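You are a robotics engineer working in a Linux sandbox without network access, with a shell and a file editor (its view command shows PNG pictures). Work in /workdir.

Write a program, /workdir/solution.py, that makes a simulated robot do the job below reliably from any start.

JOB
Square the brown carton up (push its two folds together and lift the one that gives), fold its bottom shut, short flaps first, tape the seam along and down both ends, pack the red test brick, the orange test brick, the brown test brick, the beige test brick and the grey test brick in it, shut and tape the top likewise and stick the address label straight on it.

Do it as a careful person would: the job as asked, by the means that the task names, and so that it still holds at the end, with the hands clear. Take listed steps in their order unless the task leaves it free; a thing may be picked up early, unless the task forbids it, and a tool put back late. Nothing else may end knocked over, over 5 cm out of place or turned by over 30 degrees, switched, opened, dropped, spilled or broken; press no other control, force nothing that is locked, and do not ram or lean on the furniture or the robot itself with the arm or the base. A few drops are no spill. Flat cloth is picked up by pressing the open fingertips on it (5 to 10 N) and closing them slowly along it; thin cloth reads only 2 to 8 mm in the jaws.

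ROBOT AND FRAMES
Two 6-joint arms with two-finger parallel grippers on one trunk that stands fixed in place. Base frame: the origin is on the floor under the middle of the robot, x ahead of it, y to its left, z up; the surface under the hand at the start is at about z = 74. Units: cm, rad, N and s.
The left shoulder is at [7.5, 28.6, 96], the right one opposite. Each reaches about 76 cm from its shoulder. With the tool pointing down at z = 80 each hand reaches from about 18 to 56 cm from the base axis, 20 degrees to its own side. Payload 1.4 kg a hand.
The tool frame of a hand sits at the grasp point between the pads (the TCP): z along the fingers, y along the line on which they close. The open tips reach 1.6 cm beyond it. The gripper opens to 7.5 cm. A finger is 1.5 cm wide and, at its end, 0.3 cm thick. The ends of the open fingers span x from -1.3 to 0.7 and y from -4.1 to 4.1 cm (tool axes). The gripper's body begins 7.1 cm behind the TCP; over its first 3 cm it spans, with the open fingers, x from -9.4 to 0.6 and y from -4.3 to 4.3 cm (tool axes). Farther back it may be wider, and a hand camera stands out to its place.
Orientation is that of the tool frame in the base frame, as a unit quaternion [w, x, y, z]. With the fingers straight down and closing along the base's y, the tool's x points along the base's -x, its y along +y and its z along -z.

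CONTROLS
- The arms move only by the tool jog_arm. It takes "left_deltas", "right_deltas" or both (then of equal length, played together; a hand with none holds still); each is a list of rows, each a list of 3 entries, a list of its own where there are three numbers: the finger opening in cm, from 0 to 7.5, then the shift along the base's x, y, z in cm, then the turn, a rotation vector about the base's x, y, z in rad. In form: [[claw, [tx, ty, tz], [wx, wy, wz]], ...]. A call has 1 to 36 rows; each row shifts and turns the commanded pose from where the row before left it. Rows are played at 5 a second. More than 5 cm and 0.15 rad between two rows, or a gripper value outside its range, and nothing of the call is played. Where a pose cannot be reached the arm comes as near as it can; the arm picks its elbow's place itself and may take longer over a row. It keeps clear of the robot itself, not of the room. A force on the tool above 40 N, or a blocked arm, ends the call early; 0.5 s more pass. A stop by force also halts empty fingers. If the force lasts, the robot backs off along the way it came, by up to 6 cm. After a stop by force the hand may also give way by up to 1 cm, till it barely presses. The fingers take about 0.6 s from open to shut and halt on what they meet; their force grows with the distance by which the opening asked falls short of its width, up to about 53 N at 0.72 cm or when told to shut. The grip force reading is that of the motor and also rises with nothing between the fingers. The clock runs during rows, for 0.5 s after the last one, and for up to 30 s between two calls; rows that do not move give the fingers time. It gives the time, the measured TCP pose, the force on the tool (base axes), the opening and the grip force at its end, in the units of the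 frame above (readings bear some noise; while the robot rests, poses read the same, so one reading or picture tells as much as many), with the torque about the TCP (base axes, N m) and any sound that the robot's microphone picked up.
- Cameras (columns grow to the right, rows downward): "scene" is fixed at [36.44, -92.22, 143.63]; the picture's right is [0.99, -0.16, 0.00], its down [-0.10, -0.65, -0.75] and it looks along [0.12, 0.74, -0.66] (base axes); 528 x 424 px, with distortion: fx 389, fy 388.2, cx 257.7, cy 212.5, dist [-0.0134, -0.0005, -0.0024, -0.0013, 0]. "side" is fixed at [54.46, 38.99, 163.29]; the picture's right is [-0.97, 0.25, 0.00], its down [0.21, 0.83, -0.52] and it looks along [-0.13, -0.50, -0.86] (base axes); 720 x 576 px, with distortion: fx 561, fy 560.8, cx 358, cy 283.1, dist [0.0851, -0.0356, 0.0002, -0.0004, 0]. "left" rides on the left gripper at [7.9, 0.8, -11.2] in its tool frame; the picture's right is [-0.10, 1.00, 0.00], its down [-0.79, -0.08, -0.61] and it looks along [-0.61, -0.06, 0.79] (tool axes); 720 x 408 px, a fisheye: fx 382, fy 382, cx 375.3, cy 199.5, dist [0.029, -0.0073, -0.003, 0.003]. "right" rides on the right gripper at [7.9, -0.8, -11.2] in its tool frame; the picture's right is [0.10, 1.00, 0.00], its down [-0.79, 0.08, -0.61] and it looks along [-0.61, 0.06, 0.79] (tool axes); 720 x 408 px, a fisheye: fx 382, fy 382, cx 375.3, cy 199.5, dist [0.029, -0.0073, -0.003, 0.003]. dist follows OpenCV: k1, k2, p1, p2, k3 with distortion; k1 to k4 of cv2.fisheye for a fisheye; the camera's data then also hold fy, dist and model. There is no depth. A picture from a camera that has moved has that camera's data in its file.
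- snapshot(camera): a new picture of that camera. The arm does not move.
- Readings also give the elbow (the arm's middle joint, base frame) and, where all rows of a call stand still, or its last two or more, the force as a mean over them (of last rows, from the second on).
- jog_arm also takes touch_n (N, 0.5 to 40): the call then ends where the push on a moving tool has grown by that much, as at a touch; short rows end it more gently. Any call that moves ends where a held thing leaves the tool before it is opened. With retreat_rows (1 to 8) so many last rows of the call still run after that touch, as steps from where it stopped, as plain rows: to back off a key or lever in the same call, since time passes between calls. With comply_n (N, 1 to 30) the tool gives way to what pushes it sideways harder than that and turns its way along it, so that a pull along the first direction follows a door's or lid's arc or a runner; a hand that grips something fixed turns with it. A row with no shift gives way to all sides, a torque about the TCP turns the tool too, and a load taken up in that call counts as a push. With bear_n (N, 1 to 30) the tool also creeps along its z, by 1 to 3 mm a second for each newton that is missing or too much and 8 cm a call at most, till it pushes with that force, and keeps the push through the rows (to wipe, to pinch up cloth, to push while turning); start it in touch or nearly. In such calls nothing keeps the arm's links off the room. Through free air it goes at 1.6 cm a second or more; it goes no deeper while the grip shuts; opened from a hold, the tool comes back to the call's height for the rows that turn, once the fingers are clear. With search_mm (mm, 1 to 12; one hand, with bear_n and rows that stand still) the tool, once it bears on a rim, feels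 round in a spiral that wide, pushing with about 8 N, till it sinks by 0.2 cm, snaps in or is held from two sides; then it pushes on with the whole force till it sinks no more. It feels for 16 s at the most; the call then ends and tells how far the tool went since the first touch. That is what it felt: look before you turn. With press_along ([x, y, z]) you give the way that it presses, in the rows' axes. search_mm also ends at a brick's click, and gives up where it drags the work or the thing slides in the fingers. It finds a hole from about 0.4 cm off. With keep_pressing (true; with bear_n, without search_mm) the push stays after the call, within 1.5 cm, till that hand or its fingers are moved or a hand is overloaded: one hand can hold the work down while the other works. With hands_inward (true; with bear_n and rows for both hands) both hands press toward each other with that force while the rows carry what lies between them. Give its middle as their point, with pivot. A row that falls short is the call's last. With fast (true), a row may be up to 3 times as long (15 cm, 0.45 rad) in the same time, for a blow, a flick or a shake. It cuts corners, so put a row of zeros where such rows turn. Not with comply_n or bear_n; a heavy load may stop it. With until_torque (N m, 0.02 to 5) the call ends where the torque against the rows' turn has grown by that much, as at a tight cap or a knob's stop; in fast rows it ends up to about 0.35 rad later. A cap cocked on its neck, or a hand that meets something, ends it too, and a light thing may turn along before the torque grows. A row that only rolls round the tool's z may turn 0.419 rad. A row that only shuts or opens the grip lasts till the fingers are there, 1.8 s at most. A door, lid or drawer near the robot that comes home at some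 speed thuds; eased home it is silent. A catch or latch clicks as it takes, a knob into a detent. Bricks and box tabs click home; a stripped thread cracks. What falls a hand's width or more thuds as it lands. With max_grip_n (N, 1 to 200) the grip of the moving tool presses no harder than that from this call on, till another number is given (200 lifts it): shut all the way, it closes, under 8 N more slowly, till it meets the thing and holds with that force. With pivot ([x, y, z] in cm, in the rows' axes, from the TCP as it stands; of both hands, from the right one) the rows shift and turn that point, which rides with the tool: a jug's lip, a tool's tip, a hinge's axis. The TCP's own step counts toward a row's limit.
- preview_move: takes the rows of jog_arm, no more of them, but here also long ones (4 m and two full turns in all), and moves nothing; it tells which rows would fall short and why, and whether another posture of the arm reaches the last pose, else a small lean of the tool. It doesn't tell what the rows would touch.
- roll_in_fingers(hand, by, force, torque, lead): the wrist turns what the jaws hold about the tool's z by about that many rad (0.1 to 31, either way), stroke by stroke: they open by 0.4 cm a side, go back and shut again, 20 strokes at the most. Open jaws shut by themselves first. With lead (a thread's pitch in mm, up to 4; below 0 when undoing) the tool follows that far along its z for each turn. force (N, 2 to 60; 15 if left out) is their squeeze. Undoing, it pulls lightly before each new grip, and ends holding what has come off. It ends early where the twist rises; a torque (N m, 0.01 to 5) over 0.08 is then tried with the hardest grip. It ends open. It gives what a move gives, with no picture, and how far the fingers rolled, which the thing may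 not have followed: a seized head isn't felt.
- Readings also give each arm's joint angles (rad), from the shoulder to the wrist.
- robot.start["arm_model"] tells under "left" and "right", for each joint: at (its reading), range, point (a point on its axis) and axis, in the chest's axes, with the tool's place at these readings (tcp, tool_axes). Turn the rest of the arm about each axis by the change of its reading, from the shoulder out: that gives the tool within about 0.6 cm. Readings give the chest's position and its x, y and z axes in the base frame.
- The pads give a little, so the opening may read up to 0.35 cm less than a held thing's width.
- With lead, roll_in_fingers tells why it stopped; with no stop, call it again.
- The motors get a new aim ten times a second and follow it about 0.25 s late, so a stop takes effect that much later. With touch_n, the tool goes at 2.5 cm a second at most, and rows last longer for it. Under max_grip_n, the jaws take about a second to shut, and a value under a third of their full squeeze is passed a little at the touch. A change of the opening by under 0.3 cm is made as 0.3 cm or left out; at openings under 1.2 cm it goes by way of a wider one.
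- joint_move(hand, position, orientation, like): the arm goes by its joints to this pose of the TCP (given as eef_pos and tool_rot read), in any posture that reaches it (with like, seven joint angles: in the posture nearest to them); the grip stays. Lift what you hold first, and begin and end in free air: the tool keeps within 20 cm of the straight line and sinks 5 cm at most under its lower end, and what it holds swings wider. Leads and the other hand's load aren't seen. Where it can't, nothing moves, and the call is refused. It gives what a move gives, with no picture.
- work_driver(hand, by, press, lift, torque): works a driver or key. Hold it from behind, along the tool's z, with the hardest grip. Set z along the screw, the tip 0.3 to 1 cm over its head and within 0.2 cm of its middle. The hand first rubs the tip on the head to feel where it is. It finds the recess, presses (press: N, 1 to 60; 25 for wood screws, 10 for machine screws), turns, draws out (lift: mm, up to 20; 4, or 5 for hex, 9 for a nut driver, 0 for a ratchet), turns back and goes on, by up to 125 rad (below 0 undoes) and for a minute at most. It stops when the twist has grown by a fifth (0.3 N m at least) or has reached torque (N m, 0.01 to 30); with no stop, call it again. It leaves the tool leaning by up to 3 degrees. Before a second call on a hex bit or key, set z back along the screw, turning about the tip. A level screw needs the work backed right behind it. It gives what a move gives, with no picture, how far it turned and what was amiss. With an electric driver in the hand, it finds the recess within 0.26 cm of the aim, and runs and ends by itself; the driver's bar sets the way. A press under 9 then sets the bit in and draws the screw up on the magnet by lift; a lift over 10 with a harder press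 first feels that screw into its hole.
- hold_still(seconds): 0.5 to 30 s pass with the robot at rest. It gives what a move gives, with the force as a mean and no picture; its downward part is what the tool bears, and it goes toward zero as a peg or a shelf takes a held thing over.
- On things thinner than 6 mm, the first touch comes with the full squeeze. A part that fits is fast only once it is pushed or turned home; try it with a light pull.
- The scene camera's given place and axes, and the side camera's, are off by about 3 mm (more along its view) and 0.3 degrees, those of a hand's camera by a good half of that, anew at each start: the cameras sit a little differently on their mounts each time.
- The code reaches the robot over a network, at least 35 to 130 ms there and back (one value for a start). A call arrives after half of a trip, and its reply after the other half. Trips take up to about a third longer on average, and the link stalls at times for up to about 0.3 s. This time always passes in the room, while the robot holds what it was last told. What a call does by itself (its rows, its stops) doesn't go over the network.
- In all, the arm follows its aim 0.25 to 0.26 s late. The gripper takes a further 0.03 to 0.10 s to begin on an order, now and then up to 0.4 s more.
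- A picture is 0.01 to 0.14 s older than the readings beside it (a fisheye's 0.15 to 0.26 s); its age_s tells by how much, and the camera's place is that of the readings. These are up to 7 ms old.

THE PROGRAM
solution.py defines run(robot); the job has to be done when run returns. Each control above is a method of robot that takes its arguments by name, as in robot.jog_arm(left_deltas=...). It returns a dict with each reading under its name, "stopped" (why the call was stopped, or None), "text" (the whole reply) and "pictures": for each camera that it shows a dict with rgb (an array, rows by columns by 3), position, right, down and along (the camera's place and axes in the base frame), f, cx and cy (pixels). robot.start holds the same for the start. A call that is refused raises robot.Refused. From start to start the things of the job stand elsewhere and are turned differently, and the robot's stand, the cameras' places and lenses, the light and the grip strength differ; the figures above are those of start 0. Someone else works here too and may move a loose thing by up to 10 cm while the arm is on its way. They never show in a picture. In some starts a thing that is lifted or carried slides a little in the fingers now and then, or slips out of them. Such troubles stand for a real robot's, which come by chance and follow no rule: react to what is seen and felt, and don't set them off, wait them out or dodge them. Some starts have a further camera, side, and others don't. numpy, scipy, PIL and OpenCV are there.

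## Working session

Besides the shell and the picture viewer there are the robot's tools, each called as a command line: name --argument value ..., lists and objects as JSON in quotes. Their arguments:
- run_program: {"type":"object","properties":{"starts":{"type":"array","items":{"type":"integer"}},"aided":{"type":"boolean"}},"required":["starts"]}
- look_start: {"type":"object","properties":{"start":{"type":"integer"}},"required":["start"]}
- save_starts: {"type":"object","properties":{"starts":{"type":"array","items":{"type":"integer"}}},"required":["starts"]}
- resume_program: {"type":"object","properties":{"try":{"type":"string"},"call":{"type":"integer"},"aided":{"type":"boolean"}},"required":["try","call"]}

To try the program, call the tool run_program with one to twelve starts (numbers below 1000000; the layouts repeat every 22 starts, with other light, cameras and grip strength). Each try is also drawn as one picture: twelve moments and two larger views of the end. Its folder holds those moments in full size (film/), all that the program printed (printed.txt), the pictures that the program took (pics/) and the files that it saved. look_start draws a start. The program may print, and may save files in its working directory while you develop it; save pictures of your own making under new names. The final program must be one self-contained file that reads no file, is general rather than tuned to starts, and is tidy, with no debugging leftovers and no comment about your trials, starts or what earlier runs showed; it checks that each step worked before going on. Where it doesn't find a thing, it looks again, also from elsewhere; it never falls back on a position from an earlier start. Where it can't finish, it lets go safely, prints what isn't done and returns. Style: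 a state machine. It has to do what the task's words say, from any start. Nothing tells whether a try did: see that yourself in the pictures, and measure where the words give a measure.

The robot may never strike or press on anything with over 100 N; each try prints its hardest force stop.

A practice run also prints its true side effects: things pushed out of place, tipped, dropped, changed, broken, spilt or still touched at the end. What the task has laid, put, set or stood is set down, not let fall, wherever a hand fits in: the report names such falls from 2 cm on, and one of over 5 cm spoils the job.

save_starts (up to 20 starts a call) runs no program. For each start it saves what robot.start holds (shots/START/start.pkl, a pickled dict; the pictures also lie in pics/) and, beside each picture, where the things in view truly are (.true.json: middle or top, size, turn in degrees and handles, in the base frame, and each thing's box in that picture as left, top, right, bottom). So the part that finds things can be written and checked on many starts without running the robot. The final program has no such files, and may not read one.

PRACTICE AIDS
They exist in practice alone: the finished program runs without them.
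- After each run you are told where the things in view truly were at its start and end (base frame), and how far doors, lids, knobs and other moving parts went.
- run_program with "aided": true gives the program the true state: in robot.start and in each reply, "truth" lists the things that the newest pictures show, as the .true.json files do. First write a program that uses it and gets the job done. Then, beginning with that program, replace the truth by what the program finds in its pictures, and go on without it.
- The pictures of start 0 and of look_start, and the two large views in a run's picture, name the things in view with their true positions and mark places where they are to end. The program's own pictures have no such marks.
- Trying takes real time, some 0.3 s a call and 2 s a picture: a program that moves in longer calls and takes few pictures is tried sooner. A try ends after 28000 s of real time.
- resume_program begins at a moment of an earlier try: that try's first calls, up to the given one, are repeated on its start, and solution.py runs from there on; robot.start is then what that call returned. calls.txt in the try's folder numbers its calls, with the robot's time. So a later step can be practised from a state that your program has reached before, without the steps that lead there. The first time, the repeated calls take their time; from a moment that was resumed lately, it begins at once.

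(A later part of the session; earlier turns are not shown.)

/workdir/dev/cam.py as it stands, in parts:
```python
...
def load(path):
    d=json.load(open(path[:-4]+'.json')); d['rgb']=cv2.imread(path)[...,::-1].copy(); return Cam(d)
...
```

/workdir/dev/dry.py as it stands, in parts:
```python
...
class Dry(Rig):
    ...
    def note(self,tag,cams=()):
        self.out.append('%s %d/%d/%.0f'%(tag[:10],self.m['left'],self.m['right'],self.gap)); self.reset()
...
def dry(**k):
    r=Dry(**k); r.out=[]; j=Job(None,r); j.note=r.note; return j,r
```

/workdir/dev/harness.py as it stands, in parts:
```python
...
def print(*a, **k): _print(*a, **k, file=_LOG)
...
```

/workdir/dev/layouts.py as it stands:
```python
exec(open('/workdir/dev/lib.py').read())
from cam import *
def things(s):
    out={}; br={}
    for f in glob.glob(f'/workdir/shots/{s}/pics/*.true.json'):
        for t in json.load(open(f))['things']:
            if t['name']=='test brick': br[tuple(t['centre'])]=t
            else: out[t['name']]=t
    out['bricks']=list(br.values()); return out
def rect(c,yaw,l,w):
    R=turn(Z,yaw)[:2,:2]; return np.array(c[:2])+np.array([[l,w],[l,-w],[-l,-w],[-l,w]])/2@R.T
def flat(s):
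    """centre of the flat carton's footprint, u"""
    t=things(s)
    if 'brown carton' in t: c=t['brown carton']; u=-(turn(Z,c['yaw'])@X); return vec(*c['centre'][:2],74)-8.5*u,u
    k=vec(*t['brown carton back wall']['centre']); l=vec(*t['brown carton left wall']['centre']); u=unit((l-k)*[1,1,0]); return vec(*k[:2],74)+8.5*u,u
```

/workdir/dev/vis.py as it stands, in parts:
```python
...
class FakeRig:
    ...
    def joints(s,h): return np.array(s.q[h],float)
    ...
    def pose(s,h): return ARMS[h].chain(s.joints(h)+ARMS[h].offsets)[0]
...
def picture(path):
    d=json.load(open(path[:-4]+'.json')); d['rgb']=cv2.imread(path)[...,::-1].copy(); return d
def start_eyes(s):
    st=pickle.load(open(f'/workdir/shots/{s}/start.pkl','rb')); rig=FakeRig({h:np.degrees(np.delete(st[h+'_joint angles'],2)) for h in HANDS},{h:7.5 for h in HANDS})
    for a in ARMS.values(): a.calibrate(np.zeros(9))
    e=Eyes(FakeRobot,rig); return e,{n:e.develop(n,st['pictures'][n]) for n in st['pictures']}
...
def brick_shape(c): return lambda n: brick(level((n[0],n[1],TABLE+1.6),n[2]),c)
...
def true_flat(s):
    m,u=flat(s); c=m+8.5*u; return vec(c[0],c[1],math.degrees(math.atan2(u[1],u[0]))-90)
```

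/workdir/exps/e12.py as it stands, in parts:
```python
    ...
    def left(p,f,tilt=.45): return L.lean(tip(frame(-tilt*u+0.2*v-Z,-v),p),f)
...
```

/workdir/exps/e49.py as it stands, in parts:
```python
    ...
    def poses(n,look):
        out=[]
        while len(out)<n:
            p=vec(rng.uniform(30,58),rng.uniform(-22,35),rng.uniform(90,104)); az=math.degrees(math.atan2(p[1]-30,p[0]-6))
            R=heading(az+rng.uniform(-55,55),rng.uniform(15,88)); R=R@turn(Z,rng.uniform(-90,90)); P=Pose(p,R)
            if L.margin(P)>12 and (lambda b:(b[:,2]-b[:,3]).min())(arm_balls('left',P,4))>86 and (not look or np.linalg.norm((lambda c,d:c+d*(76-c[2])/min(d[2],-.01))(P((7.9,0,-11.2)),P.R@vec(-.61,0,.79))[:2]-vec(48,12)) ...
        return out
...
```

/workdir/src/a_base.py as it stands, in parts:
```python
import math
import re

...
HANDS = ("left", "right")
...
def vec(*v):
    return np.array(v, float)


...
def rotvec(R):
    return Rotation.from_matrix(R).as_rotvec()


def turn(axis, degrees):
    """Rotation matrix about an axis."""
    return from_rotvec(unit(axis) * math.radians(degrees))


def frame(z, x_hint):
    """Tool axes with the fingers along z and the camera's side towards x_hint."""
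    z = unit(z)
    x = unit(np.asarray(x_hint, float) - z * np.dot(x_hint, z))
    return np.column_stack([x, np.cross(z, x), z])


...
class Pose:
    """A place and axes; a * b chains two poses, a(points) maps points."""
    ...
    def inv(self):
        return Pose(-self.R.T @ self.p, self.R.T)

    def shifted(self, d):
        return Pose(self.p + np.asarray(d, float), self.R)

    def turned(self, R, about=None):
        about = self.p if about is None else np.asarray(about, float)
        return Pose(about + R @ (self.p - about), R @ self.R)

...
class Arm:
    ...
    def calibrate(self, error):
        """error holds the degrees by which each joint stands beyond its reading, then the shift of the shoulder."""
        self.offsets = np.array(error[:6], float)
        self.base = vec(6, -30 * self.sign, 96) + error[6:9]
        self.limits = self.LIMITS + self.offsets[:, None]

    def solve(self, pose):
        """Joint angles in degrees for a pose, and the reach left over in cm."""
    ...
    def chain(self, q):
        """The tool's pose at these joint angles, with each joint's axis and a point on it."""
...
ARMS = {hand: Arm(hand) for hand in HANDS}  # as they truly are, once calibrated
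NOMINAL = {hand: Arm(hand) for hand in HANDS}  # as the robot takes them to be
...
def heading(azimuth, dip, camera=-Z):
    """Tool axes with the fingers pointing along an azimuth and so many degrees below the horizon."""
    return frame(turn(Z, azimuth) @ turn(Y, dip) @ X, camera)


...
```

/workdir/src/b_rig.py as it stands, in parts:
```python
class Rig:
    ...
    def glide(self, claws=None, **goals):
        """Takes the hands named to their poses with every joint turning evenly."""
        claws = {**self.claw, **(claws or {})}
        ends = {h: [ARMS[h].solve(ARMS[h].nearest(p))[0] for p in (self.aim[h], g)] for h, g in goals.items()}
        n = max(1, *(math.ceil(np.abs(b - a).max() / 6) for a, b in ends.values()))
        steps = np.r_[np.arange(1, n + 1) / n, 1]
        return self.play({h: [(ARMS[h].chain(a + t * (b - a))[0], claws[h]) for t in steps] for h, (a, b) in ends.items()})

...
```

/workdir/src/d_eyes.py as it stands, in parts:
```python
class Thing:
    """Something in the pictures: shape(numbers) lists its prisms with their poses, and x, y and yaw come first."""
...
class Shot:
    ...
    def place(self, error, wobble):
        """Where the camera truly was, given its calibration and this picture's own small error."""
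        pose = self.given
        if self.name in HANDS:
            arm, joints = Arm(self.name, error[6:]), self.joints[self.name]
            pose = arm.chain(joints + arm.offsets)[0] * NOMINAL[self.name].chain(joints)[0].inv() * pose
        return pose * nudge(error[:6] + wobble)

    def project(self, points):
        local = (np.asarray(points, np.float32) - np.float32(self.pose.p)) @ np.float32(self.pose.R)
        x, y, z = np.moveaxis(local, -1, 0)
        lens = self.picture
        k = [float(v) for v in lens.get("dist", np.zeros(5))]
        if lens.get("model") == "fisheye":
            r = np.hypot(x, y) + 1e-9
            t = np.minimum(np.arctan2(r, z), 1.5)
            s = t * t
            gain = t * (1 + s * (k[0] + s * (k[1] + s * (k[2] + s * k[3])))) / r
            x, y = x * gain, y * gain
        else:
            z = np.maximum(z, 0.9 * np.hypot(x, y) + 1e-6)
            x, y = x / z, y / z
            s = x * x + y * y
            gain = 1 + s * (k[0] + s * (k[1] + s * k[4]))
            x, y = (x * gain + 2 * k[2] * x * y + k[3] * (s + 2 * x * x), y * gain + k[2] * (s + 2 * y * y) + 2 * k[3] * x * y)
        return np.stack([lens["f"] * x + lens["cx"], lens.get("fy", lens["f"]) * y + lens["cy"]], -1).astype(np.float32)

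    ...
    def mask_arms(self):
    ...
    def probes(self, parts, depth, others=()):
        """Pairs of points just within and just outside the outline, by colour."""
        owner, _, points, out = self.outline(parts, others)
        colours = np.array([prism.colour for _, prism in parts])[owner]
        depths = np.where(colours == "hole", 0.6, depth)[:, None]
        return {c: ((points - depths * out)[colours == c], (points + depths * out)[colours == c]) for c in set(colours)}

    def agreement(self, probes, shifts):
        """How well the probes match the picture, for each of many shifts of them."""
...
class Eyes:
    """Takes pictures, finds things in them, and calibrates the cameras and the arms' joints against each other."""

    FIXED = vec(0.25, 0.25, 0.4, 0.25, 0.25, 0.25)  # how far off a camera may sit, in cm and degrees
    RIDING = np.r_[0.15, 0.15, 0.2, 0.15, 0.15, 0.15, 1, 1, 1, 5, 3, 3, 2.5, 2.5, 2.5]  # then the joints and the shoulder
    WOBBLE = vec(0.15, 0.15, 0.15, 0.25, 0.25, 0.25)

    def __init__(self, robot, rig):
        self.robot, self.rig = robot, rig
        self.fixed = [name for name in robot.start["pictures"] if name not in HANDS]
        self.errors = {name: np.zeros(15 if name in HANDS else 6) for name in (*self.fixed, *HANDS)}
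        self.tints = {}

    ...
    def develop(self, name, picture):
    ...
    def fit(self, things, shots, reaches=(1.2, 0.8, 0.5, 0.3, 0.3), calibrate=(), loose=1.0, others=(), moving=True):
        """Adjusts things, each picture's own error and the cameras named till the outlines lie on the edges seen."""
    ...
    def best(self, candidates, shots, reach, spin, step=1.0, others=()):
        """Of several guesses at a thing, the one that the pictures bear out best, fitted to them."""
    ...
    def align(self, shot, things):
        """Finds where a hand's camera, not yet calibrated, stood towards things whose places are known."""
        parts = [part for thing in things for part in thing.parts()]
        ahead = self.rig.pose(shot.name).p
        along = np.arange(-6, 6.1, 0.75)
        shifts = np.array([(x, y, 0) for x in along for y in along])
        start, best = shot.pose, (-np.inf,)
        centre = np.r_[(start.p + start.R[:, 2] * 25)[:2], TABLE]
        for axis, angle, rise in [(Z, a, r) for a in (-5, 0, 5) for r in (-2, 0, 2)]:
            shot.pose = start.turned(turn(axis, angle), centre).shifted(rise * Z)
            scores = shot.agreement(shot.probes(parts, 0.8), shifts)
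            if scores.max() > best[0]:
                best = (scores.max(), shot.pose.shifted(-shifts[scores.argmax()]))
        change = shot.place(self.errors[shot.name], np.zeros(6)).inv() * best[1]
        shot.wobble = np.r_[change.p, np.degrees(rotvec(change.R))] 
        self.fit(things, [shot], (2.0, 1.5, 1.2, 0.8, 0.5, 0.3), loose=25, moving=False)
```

View /workdir/tmp/s.png

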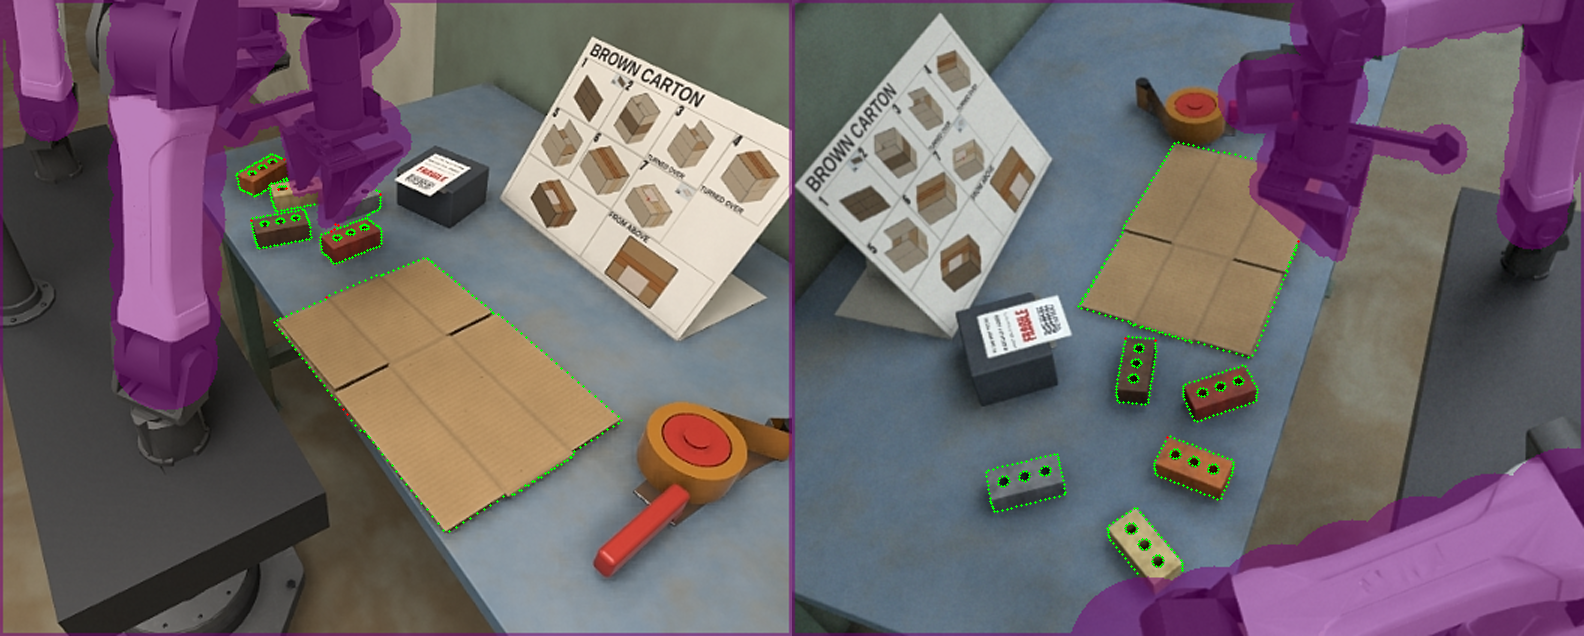

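```bash
cd /workdir; cat >> dev/vis.py <<'E'
def true_things(s,e,shots):
    """Things at their true places; brick colours from the pictures."""
    tr=things(s); out=[Thing(tube_shape,true_flat(s))]
    for t in tr['bricks']:
        c=max(BRICK_COLOURS,key=lambda c:sum(sh.agreement(sh.probes(brick_shape(c)((*t['centre'][:2],t['yaw']))[:1],.8),np.zeros((1,3)))[0] for sh in shots))
        out.append(Thing(brick_shape(c),(*t['centre'][:2],t['yaw'])))
    return out
E
cat > tmp/a.py <<'E'
exec(open('/workdir/dev/vis.py').read())
E={n:[] for n in ('scene','side','left','right')}
for s in range(26):
    e,S=start_eyes(s); T=true_things(s,e,[S['scene'],S['side']]); line=''
    for n in ('scene','side'):
        e.fit(T,[S[n]],(2,1.5,1,.5,.3,.3),loose=10,moving=False); E[n].append(S[n].wobble.copy())
    for n in HANDS:
        sh=S[n]; e.align(sh,T); read=NOMINAL[n].chain(sh.joints[n])[0]; true=sh.pose*sh.given.inv()*read
        w=np.r_[true.p-read.p,np.degrees(rotvec(true.R@read.R.T))]; E[n].append(w); line+=' %s %s %d/%d'%(n[0],w.round(1),sum(t.matched for t in T),sum(t.seen for t in T))
    print(s,line)
for n in E: print(n,np.mean(E[n],0),np.std(E[n],0))
E
python3 tmp/a.py
cat > tmp/b.py <<'E'
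exec(open('/workdir/dev/vis.py').read())
for s in (2,4,9):
  d=pickle.load(open(f'runs/051_start{s}/cal.pkl','rb')); fs=sorted(glob.glob(f'runs/051_start{s}/pics/*left.png'))[1:]
  e,S=start_eyes(s); T=true_things(s,e,[S['scene'],S['side']]); shots=[]; t0=time.time()
  for k in range(8):
    e.rig=FakeRig(d[k]['q'],{h:7.5 for h in HANDS}); sh=e.develop('left',picture(fs[k])); e.align(sh,T); m=(sum(t.matched for t in T),sum(t.seen for t in T)); print(m,end=' ')
    if m[0]>.6*m[1]: shots.append(sh)
  def res(x): return np.r_[np.concatenate([(lambda c:np.r_[c.p,np.degrees(rotvec(c.R))])(sh.place(x,np.zeros(6)).inv()*sh.pose)/Eyes.WOBBLE for sh in shots]),x/Eyes.RIDING]
  r=least_squares(res,np.zeros(15),loss='soft_l1'); e.errors['left'][:]=r.x
  for sh in shots: c=sh.place(r.x,np.zeros(6)).inv()*sh.pose; sh.wobble=np.r_[c.p,np.degrees(rotvec(c.R))]
  e.fit(T,shots,(.5,.3,.3),calibrate=('left',),moving=False)
  print('\n',s,r.x.round(1),'\n ',e.errors['left'].round(1),'wobble rms',np.sqrt(np.mean([sh.wobble**2 for sh in shots],0)),'%.0fs'%(time.time()-t0))
E
python3 tmp/b.py
```

```text
0  l [-0.3 -0.4  0.3  0.5 -2.5 -2.7] 477/488 r [-0.2 -0.   0.   0.   0.7 -3.3] 481/501
1  l [-0.4  0.3  0.2 -2.1  0.5 -2.8] 394/411 r [ 0.5 -0.5 -0.3 -2.  -0.1  2.7] 354/397
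2  l [ 0.4  0.9  0.   5.7  5.4 -1. ] 383/403 r [-0.3  0.1  0.1 -0.9 -1.   0.9] 449/458
3  l [-0.5 -0.3  0.5 -3.5 -2.5  3.9] 507/530 r [ 0.  -0.4  0.1  0.1  3.5  4.5] 405/427
4  l [-0.3  0.   0.1 -0.9 -0.1  1.9] 475/488 r [ 0.3 -0.6 -0.2 -1.4  2.3 -1.4] 452/476
5  l [ 0.1 -0.2  0.5 -1.7  0.5 -0.8] 326/343 r [ 0.3 -0.4 -0.2 -2.9  0.9  3.8] 427/441
6  l [-0.8  1.3  0.6  2.  -5.6 -0.5] 368/379 r [-0.5 -0.1  0.2 -1.5  0.4 -4.3] 481/497
7  l [ 0.2  0.2 -0.4  0.4  0.4  2.5] 414/427 r [ 0.6 -1.1 -0.3 -1.8  4.1 -0.5] 426/456
8  l [-0.1 -0.1  0.1 -0.6 -2.2  1.6] 407/421 r [ 0.2 -0.6 -0.  -2.5 -0.2  2.7] 454/470
9  l [ 0.1  0.2  0.2  2.3 -0.7 -2.1] 406/421 r [-0.3  1.2 -0.3  1.4 -3.2  1.9] 524/534
10  l [0.2 0.3 0.  1.5 2.3 4.2] 415/434 r [-0.4  0.2  0.3 -0.  -0.4 -0.3] 454/473
11  l [-0.2  0.1 -0.1 -0.3 -1.9 -2.5] 350/411 r [-0.   0.8  0.2  1.5 -2.6 -0.7] 362/377
12  l [ 0.   0.6  0.3 -0.1 -4.2  0.1] 314/338 r [-0.2 -0.1 -0.  -0.6  0.5  2. ] 436/443
13  l [-0.1 -0.1 -0.  -1.2 -0.6  3.2] 289/310 r [-0.3 -0.2  0.4  1.4  2.4 -2.5] 383/403
14  l [-0.3  0.  -0.1 -0.1 -0.1 -0.2] 451/459 r [ 0.3  0.2  0.5 -0.2 -0.8  2.9] 354/372
15  l [ 0.   0.3  0.2  0.8  2.  -0.4] 427/434 r [ 0.2 -0.5 -0.2 -2.3  1.1  0.2] 431/441
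16  l [-0.1  0.8  0.3  0.3  3.   0.3] 526/532 r [-0.   1.3 -0.4  0.6 -6.4  3. ] 537/552
17  l [-0.9  0.6  0.3  1.8 -2.6  1.6] 309/329 r [-0.2  0.3 -0.5  1.3 -0.6 -0.7] 294/335
18  l [-0.1  0.5  0.1 -0.6  3.5  3.3] 361/374 r [-0.1  0.2 -0.1 -1.3 -2.2 -0.5] 453/462
19  l [-0.7  0.2  0.7 -0.4 -0.6 -0.4] 343/356 r [ 0.2 -0.3 -0.1 -1.7  2.2  1.4] 446/459
20  l [-0.3  0.3 -0.2  2.1  0.  -1.2] 453/464 r [-0.6  0.9  0.1  2.9 -0.9 -1.9] 435/453
21  l [-0.   0.   0.2  0.9 -0.6  1.3] 389/403 r [-0.3  0.5 -0.1 -0.2 -2.9 -0.1] 448/459
22  l [-0.2 -0.2 -0.1  0.5 -2.6 -2.8] 463/486 r [ 0.1 -0.2 -0.1  0.1  0.9 -3.4] 501/507
23  l [ 0.2 -0.  -0.1 -2.3 -0.  -3.4] 425/437 r [-0.1 -0.6 -0.1 -2.3 -0.1  2.6] 400/413
24  l [ 0.2  1.  -0.3  5.8  4.5 -1.3] 391/405 r [-0.1  0.1 -0.  -0.7 -1.2  0.6] 474/486
25  l [-0.4 -0.3  0.  -3.4 -2.6  3.9] 514/534 r [-0.1 -0.7 -0.1 -0.   3.4  4.4] 405/423
scene [ 0.26  0.18 -0.04 -0.    0.    0.02] [0.36 0.26 0.41 0.18 0.21 0.2 ]
side [ 0.14 -0.04 -0.15 -0.04 -0.05  0.02] [0.32 0.24 0.26 0.13 0.23 0.13]
left [-0.16  0.24  0.12  0.29 -0.29  0.23] [0.31 0.43 0.25 2.19 2.56 2.27]
right [-0.04 -0.01 -0.04 -0.5  -0.    0.54] [0.29 0.59 0.22 1.44 2.28 2.41]
(140, 369) (405, 423) (333, 355) (318, 382) (350, 363) (367, 390) (380, 388) (322, 348) 
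 2 [ 0.2 -0.  -0.  -0.1  0.1  0.   0.1 -0.1  0.2  7.1  2.5 -1.   2.6 -1.1 -0.6] 
  [ 0.2  0.   0.1 -0.1  0.1  0.1  0.3  0.2  0.5  6.6  2.4 -0.8  2.5 -0.9 -0.3] wobble rms [0.06 0.07 0.07 0.17 0.25 0.28] 6s
(402, 405) (289, 322) (248, 270) (324, 350) (321, 329) (313, 337) (440, 450) (353, 375) 
 4 [ 0.2  0.  -0.1 -0.3  0.  -0.  -0.6  0.   0.2  0.3 -0.7  1.1 -0.1 -0.2  0. ] 
  [ 0.2 -0.  -0.1 -0.3 -0.  -0.  -0.2  0.1  0.4 -0.1 -0.6  1.5 -0.   0.1  0.2] wobble rms [0.05 0.07 0.09 0.17 0.12 0.23] 6s
(304, 313) (341, 348) (293, 306) (288, 296) (398, 407) (339, 360) (419, 425) (345, 403) 
 9 [ 0.   0.1  0.  -0.1  0.1  0.1  0.2 -0.2 -0.   0.8  2.2 -1.9  0.  -0.7 -0. ] 
  [ 0.1  0.   0.  -0.1  0.   0.1  0.6  0.   0.3  0.3  2.4 -1.4  0.1 -0.5  0.2] wobble rms [0.06 0.07 0.09 0.18 0.17 0.2 ] 5s
```

```bash
cd /workdir
python3 - <<'E'
s=open('src/a_base.py').read()
s=s.replace('''        """error holds the degrees by which each joint stands beyond its reading, then the shift of the shoulder."""
        self.offsets = np.array(error[:6], float)
        self.base = vec(6, -30 * self.sign, 96) + error[6:9]
        self.limits = self.LIMITS + self.offsets[:, None]
''','''        """error holds the degrees by which each joint stands beyond its reading, then the tool's shift in mid reach."""
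        self.offsets = np.array(error[:6], float)
        self.limits = self.LIMITS + self.offsets[:, None]
        self.base = vec(6, -30 * self.sign, 96)
        middle = Pose((38, -18 * self.sign, 85), frame(-Z, -X))
        self.base = self.base + middle.p + error[6:9] - self.chain(self.solve(middle)[0] + self.offsets)[0].p
''')
open('src/a_base.py','w').write(s)
s=open('src/d_eyes.py').read()
s=s.replace('''np.stack([lens["f"] * x + lens["cx"], lens.get("fy", lens["f"]) * y + lens["cy"]], -1).astype(np.float32)''','''np.float32(np.stack([lens["f"] * x + lens["cx"], lens.get("fy", lens["f"]) * y + lens["cy"]], -1) - 0.5)''')
s=s.replace("1, 1, 1, 5, 3, 3, 2.5, 2.5, 2.5]  # then the joints and the shoulder","0.6, 0.6, 0.6, 4, 2.5, 2.5, 0.6, 0.6, 0.6]  # then the arm's own errors")
s=s.replace("        ahead = self.rig.pose(shot.name).p\n","")
s=s.replace('''        start, best = shot.pose, (-np.inf,)
''','''        start, best = shot.place(self.errors[shot.name], np.zeros(6)), (-np.inf,)
''')
s=s.replace('''        for axis, angle, rise in [(Z, a, r) for a in (-5, 0, 5) for r in (-2, 0, 2)]:
            shot.pose = start.turned(turn(axis, angle), centre).shifted(rise * Z)''','''        for angle, rise in itertools.product((-5, 0, 5), (-2, 0, 2)):
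            shot.pose = start.turned(turn(Z, angle), centre).shifted(rise * Z)''')
s=s.replace('''        change = shot.place(self.errors[shot.name], np.zeros(6)).inv() * best[1]
        shot.wobble = np.r_[change.p, np.degrees(rotvec(change.R))] 
        self.fit(things, [shot], (2.0, 1.5, 1.2, 0.8, 0.5, 0.3), loose=25, moving=False)
''','''        change = start.inv() * best[1]
        shot.wobble = np.r_[change.p, np.degrees(rotvec(change.R))]
        self.fit(things, [shot], (2.0, 1.5, 1.2, 0.8, 0.5, 0.3), loose=25, moving=False)
        return sum(thing.matched for thing in things) > max(80, 0.7 * sum(thing.seen for thing in things))

    def calibrate(self, things, shots):
        """Works out the errors of the cameras and arms from pictures of things that the fixed cameras have found."""
        used = [shot for shot in shots if shot.name not in HANDS]
        for hand in HANDS:
            own = []
            for shot in shots:
                if shot.name == hand and self.align(shot, things):
                    own.append(shot)
                    self.fit(things, own, (0.8, 0.5), calibrate=(hand,), moving=False)
            if len(own) < 3:
                return False
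            used += own
        self.fit(things, used, (0.8, 0.5, 0.3, 0.3), calibrate=tuple(self.errors))
        for hand in HANDS:
            self.rig.calibrate(hand, self.errors[hand][6:])
        for shot in shots:
            shot.pose = shot.place(self.errors[shot.name], shot.wobble * (shot in used))
            shot.mask_arms()
        return True
''')
open('src/d_eyes.py','w').write(s)
s=open('src/a_base.py').read()
s=s.replace("import math\n","import itertools\nimport math\n")
open('src/a_base.py','w').write(s)
E
cat > tmp/poses.py <<'E'
SURVEY = (
    (Pose((33, 24, 100), heading(-5, 72)), Pose((33, -52, 100), heading(-15, 75))),
    (Pose((42, 28, 98), frame(-Z - 0.2 * Y + 0.2 * X, Y)), Pose((44, -28, 98), frame(-Z + 0.25 * X, Y))),
    (Pose((44, 6, 98), frame(-Z + 0.3 * X, -Y)), Pose((40, -42, 97), heading(55, 62))),
    (Pose((40, 10, 97), heading(-72, 52)), Pose((28, -36, 97), heading(10, 52))),
)
E
cat > tmp/a.py <<'E'
exec(open('/workdir/dev/dry.py').read()); exec(open('tmp/poses.py').read())
j,r=dry(left=Pose((27,7,100),frame(-Z,-X)),right=Pose((29,-17,102),frame(-Z,-X)))
for l,p in SURVEY: r.glide(left=l,right=p); r.note('s'); print(ARMS['left'].solve(l)[0].round(),ARMS['right'].solve(p)[0].round())
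print(r.out)
E
python3 tmp/a.py; python3 - <<'E'
import pickle,numpy as np
A=np.array([np.r_[st['left_eef_pos'],st['right_eef_pos']] for st in (pickle.load(open(f'/workdir/shots/{s}/start.pkl','rb')) for s in range(26))]); print(A.min(0),A.max(0))
E
```

```text
[ 13.  -6. 105.  63.  92.   7.] [-39.  13.  85.  69.  84. -23.]
[  5.   9.  95.  64.  80. -85.] [-4. 11. 94. 61. 89. 86.]
[ 31.  21.  82.  63.  98. 119.] [-26.  16.  88.  71.  62. -79.]
[ 23.   9. 101.  43.  62. -42.] [-25. -33. 135.  46.  69. -29.]
['s 7/4/16', 's 24/19/38', 's 3/17/32', 's 8/18/32']
[ 23.37   6.7   95.38  26.54 -19.23  95.6 ] [ 37.68  49.33 102.54  35.58  -1.64 102.58]
```

```bash
cd /workdir && ls && wc -l src/*.py dev/*.py && cat src/a_base.py src/b_rig.py
```

```text
__pycache__
dev
exps
pics
runs
shots
solution.py
src
start0
tmp
  194 src/a_base.py
  130 src/b_rig.py
   42 src/c_clear.py
  121 src/c_shapes.py
  307 src/d_eyes.py
  239 src/e_job.py
   39 dev/cam.py
   41 dev/coll.py
   48 dev/common.py
   13 dev/crop.py
   22 dev/dry.py
   88 dev/harness.py
   17 dev/ident.py
   40 dev/kin.py
   16 dev/layouts.py
   11 dev/lib.py
   19 dev/sheet.py
   47 dev/vis.py
 1434 total
import itertools
import math
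import re

import cv2
import numpy as np
from scipy.optimize import least_squares
from scipy.spatial.transform import Rotation

X, Y, Z = np.eye(3)
HANDS = ("left", "right")
OPEN = 7.5
TABLE = 74.0
TIP = np.array([0, 0, 1.6])


def vec(*v):
    return np.array(v, float)


def unit(v):
    v = np.asarray(v, float)
    return v / np.linalg.norm(v)


def from_rotvec(v):
    return cv2.Rodrigues(np.array(v, float))[0]


def rotvec(R):
    return Rotation.from_matrix(R).as_rotvec()


def turn(axis, degrees):
    """Rotation matrix about an axis."""
    return from_rotvec(unit(axis) * math.radians(degrees))


def frame(z, x_hint):
    """Tool axes with the fingers along z and the camera's side towards x_hint."""
    z = unit(z)
    x = unit(np.asarray(x_hint, float) - z * np.dot(x_hint, z))
    return np.column_stack([x, np.cross(z, x), z])


def wrap(degrees, period=360.0):
    return (degrees + period / 2) % period - period / 2


class Pose:
    """A place and axes; a * b chains two poses, a(points) maps points."""

    def __init__(self, p=(0, 0, 0), R=None):
        self.p = np.array(p, float)
        self.R = np.eye(3) if R is None else np.array(R, float)

    def __mul__(self, other):
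        return Pose(self.p + self.R @ other.p, self.R @ other.R)

    def __call__(self, points):
        return np.asarray(points, float) @ self.R.T + self.p

    def inv(self):
        return Pose(-self.R.T @ self.p, self.R.T)

    def shifted(self, d):
        return Pose(self.p + np.asarray(d, float), self.R)

    def turned(self, R, about=None):
        about = self.p if about is None else np.asarray(about, float)
        return Pose(about + R @ (self.p - about), R @ self.R)

    def towards(self, other, t):
        return Pose(self.p + t * (other.p - self.p), from_rotvec(t * rotvec(other.R @ self.R.T)) @ self.R)

    def gap(self, other):
        """Distance in cm and angle in degrees to another pose."""
        return np.linalg.norm(other.p - self.p), math.degrees(np.linalg.norm(rotvec(other.R @ self.R.T)))


class Arm:
    """The six joints of one arm in closed form; the left arm mirrors the right."""

    LIMITS = np.array([[-148, 173], [-88, 118], [14, 175], [-88, 88], [2, 178], [-118, 118]], float)
    RESERVE = np.array([[3, -3], [3, -3], [12, -3], [3, -3], [3, -3], [3, -3]], float)
    SPRINGS = np.radians([8000, 8000, 8000, 1000, 1000, 1000])  # N cm per degree
    UPPER, FORE, FORE_TILT, WRIST, HAND, OFFSET = 26.4, 25.22, 13.76, 7.4, 16.63, 4.4

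    def __init__(self, hand, error=np.zeros(9)):
        self.sign = 1 if hand == "right" else -1
        self.calibrate(error)

    def calibrate(self, error):
        """error holds the degrees by which each joint stands beyond its reading, then the tool's shift in mid reach."""
        self.offsets = np.array(error[:6], float)
        self.limits = self.LIMITS + self.offsets[:, None]
        self.base = vec(6, -30 * self.sign, 96)
        middle = Pose((38, -18 * self.sign, 85), frame(-Z, -X))
        self.base = self.base + middle.p + error[6:9] - self.chain(self.solve(middle)[0] + self.offsets)[0].p

    def solve(self, pose):
        """Joint angles in degrees for a pose, and the reach left over in cm."""
        x, _, z = pose.R.T
        wrist = pose.p - self.OFFSET * x - self.HAND * z - self.base
        out = unit(vec(wrist[0], wrist[1], 0))
        pitch = math.atan2(-z[2], z @ out)
        yaw = math.asin(np.clip(z @ np.cross(Z, out), -1, 1))
        under = -math.sin(pitch) * out - math.cos(pitch) * Z
        roll = math.atan2(np.cross(under, x) @ z, under @ x)
        r, h = wrist @ out - 2 - self.WRIST * math.cos(pitch), wrist[2] + self.WRIST * math.sin(pitch)
        span = math.hypot(r, h)
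        bend = math.acos(np.clip((span ** 2 - self.UPPER ** 2 - self.FORE ** 2) / (2 * self.UPPER * self.FORE), -1, 1))
        lean = math.atan2(r, h) - math.atan2(self.FORE * math.sin(bend), self.UPPER + self.FORE * math.cos(bend))
        swing, lean, bend, pitch, yaw, roll = np.degrees([math.atan2(out[1], out[0]), lean, bend, pitch, yaw, roll])
        elbow = bend + self.FORE_TILT
        q = vec(self.sign * swing, lean, elbow, wrap(pitch - lean - elbow + 90), 90 - self.sign * yaw, self.sign * roll)
        return q, self.UPPER + self.FORE - span

    def chain(self, q):
        """The tool's pose at these joint angles, with each joint's axis and a point on it."""
        s = self.sign
        R, at = turn(Z, s * q[0]), self.base
        axes, points = [s * Z], [at]
        links = [(2 * X, Y, q[1]), (self.UPPER * Z, Y, q[2] - 90),
                 (self.FORE * (turn(Y, -self.FORE_TILT) @ X), Y, q[3]),
                 (self.WRIST * X, -s * Z, q[4] - 90), (0 * X, s * X, q[5])]
        for link, axis, angle in links:
            at = at + R @ link
            axes.append(R @ axis)
            points.append(at)
            R = R @ turn(axis, angle)
        tool = Pose(at, R) * Pose((self.HAND, 0, -self.OFFSET), frame(X, -Z))
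        return tool, np.array(axes), np.array(points)

    def lean(self, pose, force, at=None):
        """The command under which the soft arm rests at a pose while it exerts a force at a point."""
        q, _ = self.solve(pose)
        tool, axes, points = self.chain(q)
        at = pose(TIP) if at is None else at
        bent = self.chain(q + np.cross(axes, at - points) @ force / self.SPRINGS)[0]
        return bent * tool.inv() * pose

    def nearest(self, pose):
        """The pose itself if it is within reach, else one that keeps its fingertips and gives up some of its turn."""
        low, high = (self.limits + self.RESERVE).T
        q, spare = self.solve(pose)
        if spare > 0 and (low <= q).all() and (q <= high).all():
            return pose

        def miss(angles):
            tool = self.chain(angles)[0]
            return np.r_[tool(TIP) - pose(TIP), 4 * rotvec(tool.R @ pose.R.T)]

        return self.chain(least_squares(miss, np.clip(q, low + 0.1, high - 0.1), bounds=(low, high), max_nfev=25).x)[0]

    def margin(self, *poses):
        """Degrees to the nearest joint limit over these poses; a cm of spare reach counts as ten."""
        worst = np.inf
        for pose in poses:
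            q, spare = self.solve(pose)
            worst = min(worst, (q - self.limits[:, 0]).min(), (self.limits[:, 1] - q).min(), 10 * spare)
        return worst


ARMS = {hand: Arm(hand) for hand in HANDS}  # as they truly are, once calibrated
NOMINAL = {hand: Arm(hand) for hand in HANDS}  # as the robot takes them to be


def tip(R, point):
    """The tool pose with these axes whose fingertips are at a point."""
    return Pose(np.asarray(point, float) - R @ TIP, R)


def heading(azimuth, dip, camera=-Z):
    """Tool axes with the fingers pointing along an azimuth and so many degrees below the horizon."""
    return frame(turn(Z, azimuth) @ turn(Y, dip) @ X, camera)


def plumb(ahead, left):
    """Tool axes with the camera to the left and the fingers pointing down, swung ahead and left by so many degrees."""
    return turn(Y, -ahead) @ turn(X, left) @ frame(-Z, Y)


def level(point, yaw):
    return Pose(point, turn(Z, yaw))


def yaw_of(pose):
    return math.degrees(math.atan2(pose.R[1, 0], pose.R[0, 0]))


def nudge(step):
    """A small pose from a shift in cm and a rotation vector in degrees."""
    return Pose(step[:3], from_rotvec(np.radians(step[3:6])))


class Rig:
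    """Both arms: keeps track of the poses aimed at and plays paths as rows, with the joints' friction made up for."""

    FRICTION = vec(0.27, 0.9, 0.35, 0.57, 0.47, 0.42)  # degrees by which each joint trails its command
    SAG = vec(0, 0.15, -0.8, 0, 0, 0)

    def __init__(self, robot):
        self.robot = robot
        self.last = robot.start
        self.aim = {h: self.pose(h) for h in HANDS}
        self.sent = {h: self.reading(h) for h in HANDS}
        self.drag = {h: np.zeros(6) for h in HANDS}
        self.claw = {h: OPEN for h in HANDS}

    def reading(self, hand):
        w, x, y, z = self.last[hand + "_tool_rot"]
        return Pose(self.last[hand + "_eef_pos"], Rotation.from_quat([x, y, z, w]).as_matrix())

    def joints(self, hand):
        return np.degrees(np.delete(self.last[hand + "_joint angles"], 2))

    def pose(self, hand):
        return ARMS[hand].chain(self.joints(hand) + ARMS[hand].offsets)[0]

    def calibrate(self, hand, error):
        arm = ARMS[hand]
        motors = arm.solve(self.aim[hand])[0] - arm.offsets
        arm.calibrate(error)
        self.aim[hand] = arm.chain(motors + arm.offsets)[0]

    def force(self, hand):
        return np.array(self.last.get(hand + "_mean force", self.last[hand + "_wrist_force"]))

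    def width(self, hand):
        return self.last[hand + "_grip_width"]

    def commands(self, hand, poses):
        """What to command for these poses: each joint leads by its friction, in the way that it goes."""
        arm, out = ARMS[hand], []
        low, high = (arm.LIMITS + arm.RESERVE / 2).T
        before = arm.solve(self.aim[hand])[0]
        for pose in poses:
            q = arm.solve(pose)[0]
            self.drag[hand] = np.clip(self.drag[hand] + np.clip(3 * (q - before), -0.7, 0.7), -1, 1)
            motors = q - arm.offsets + self.drag[hand] * self.FRICTION + self.SAG
            out.append(NOMINAL[hand].chain(np.clip(motors, low, high))[0])
            before = q
        return out

    def even(self, paths):
        """The same paths with every step that is too long for a row split up."""
        out, before = {h: [] for h in paths}, dict(self.aim)
        for step in zip(*paths.values()):
            gaps = [before[h].gap(pose) for h, (pose, _) in zip(paths, step)]
            n = max(1, *(math.ceil(max(d / 3.6, a / 6.5)) for d, a in gaps))
            for h, (pose, claw) in zip(paths, step):
                out[h] += [(before[h].towards(pose, (i + 1) / n), claw) for i in range(n)]
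                before[h] = pose
        return out

    def play(self, paths, **options):
        """Plays, for each hand named, a list of (pose, opening), one a row. Tells whether all rows ran."""
        paths = {h: [(ARMS[h].nearest(pose), claw) for pose, claw in path] for h, path in paths.items()}
        count = max(len(path) for path in paths.values())
        paths = self.even({h: list(path) + [path[-1]] * (count - len(path)) for h, path in paths.items()})
        count = max(len(path) for path in paths.values())
        calls = -(-count // 36)
        size = -(-count // calls)
        for first in range(0, count, size):
            parts = {h: path[first:first + size] for h, path in paths.items()}
            sent = {h: self.commands(h, [pose for pose, _ in part]) for h, part in parts.items()}
            rows = {h + "_deltas": [[float(claw), (b.p - a.p).tolist(), rotvec(b.R @ a.R.T).tolist()]
                                    for a, b, (_, claw) in zip([self.sent[h]] + sent[h], sent[h], part)]
                    for h, part in parts.items()}
            self.last = self.robot.jog_arm(**rows, **options)
            short = re.search(r"out of reach.*?row (\d+)", self.last["text"])
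            row = int(short[1]) - 1 if short else -1
            for hand, part in parts.items():
                self.aim[hand], self.sent[hand], self.claw[hand] = part[row][0], sent[hand][row], part[row][1]
                if self.last["stopped"]:
                    self.aim[hand], self.sent[hand] = self.pose(hand), self.reading(hand)
            if self.last["stopped"] or short:
                return False
        return True

    def move(self, speed=3.0, spin=6.0, rest=1, claws=None, options=None, **goals):
        """Takes the hands named through their poses in straight lines, in step with each other."""
        goals = {h: [g] if isinstance(g, Pose) else list(g) for h, g in goals.items()}
        claws = {**self.claw, **(claws or {})}
        paths = {h: [] for h in goals}
        here = dict(self.aim)
        for k in range(max(len(g) for g in goals.values())):
            there = {h: g[min(k, len(g) - 1)] for h, g in goals.items()}
            gaps = [here[h].gap(there[h]) for h in goals]
            n = max(1, *(math.ceil(max(d / speed, a / spin) - 1e-6) for d, a in gaps))
            for h in goals:
                paths[h] += [(here[h].towards(there[h], (i + 1) / n), claws[h]) for i in range(n)]
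            here = there
        return self.play({h: path + [path[-1]] * rest for h, path in paths.items()}, **(options or {}))

    def grip(self, hand, claw, rows=3, **options):
        return self.play({hand: [(self.aim[hand], claw)] * rows}, **options)

    def wait(self, seconds):
        self.last = self.robot.hold_still(seconds=seconds)

    def glide(self, claws=None, **goals):
        """Takes the hands named to their poses with every joint turning evenly."""
        claws = {**self.claw, **(claws or {})}
        ends = {h: [ARMS[h].solve(ARMS[h].nearest(p))[0] for p in (self.aim[h], g)] for h, g in goals.items()}
        n = max(1, *(math.ceil(np.abs(b - a).max() / 6) for a, b in ends.values()))
        steps = np.r_[np.arange(1, n + 1) / n, 1]
        return self.play({h: [(ARMS[h].chain(a + t * (b - a))[0], claws[h]) for t in steps] for h, (a, b) in ends.items()})

    def settle(self, within=0.35, **expected):
        """In free air, corrects the command till the tools are read where they are expected."""
        for _ in range(2):
            goals = {}
            for hand, pose in expected.items():
                distance, angle = self.pose(hand).gap(pose)
                if distance > within or angle > 2:
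                    goals[hand] = self.aim[hand]
                    self.aim[hand] = self.pose(hand) * pose.inv() * self.aim[hand]
                    self.sent[hand] = self.commands(hand, [self.aim[hand]])[0]
            if not goals:
                break
            self.move(**goals, speed=1.5)
```

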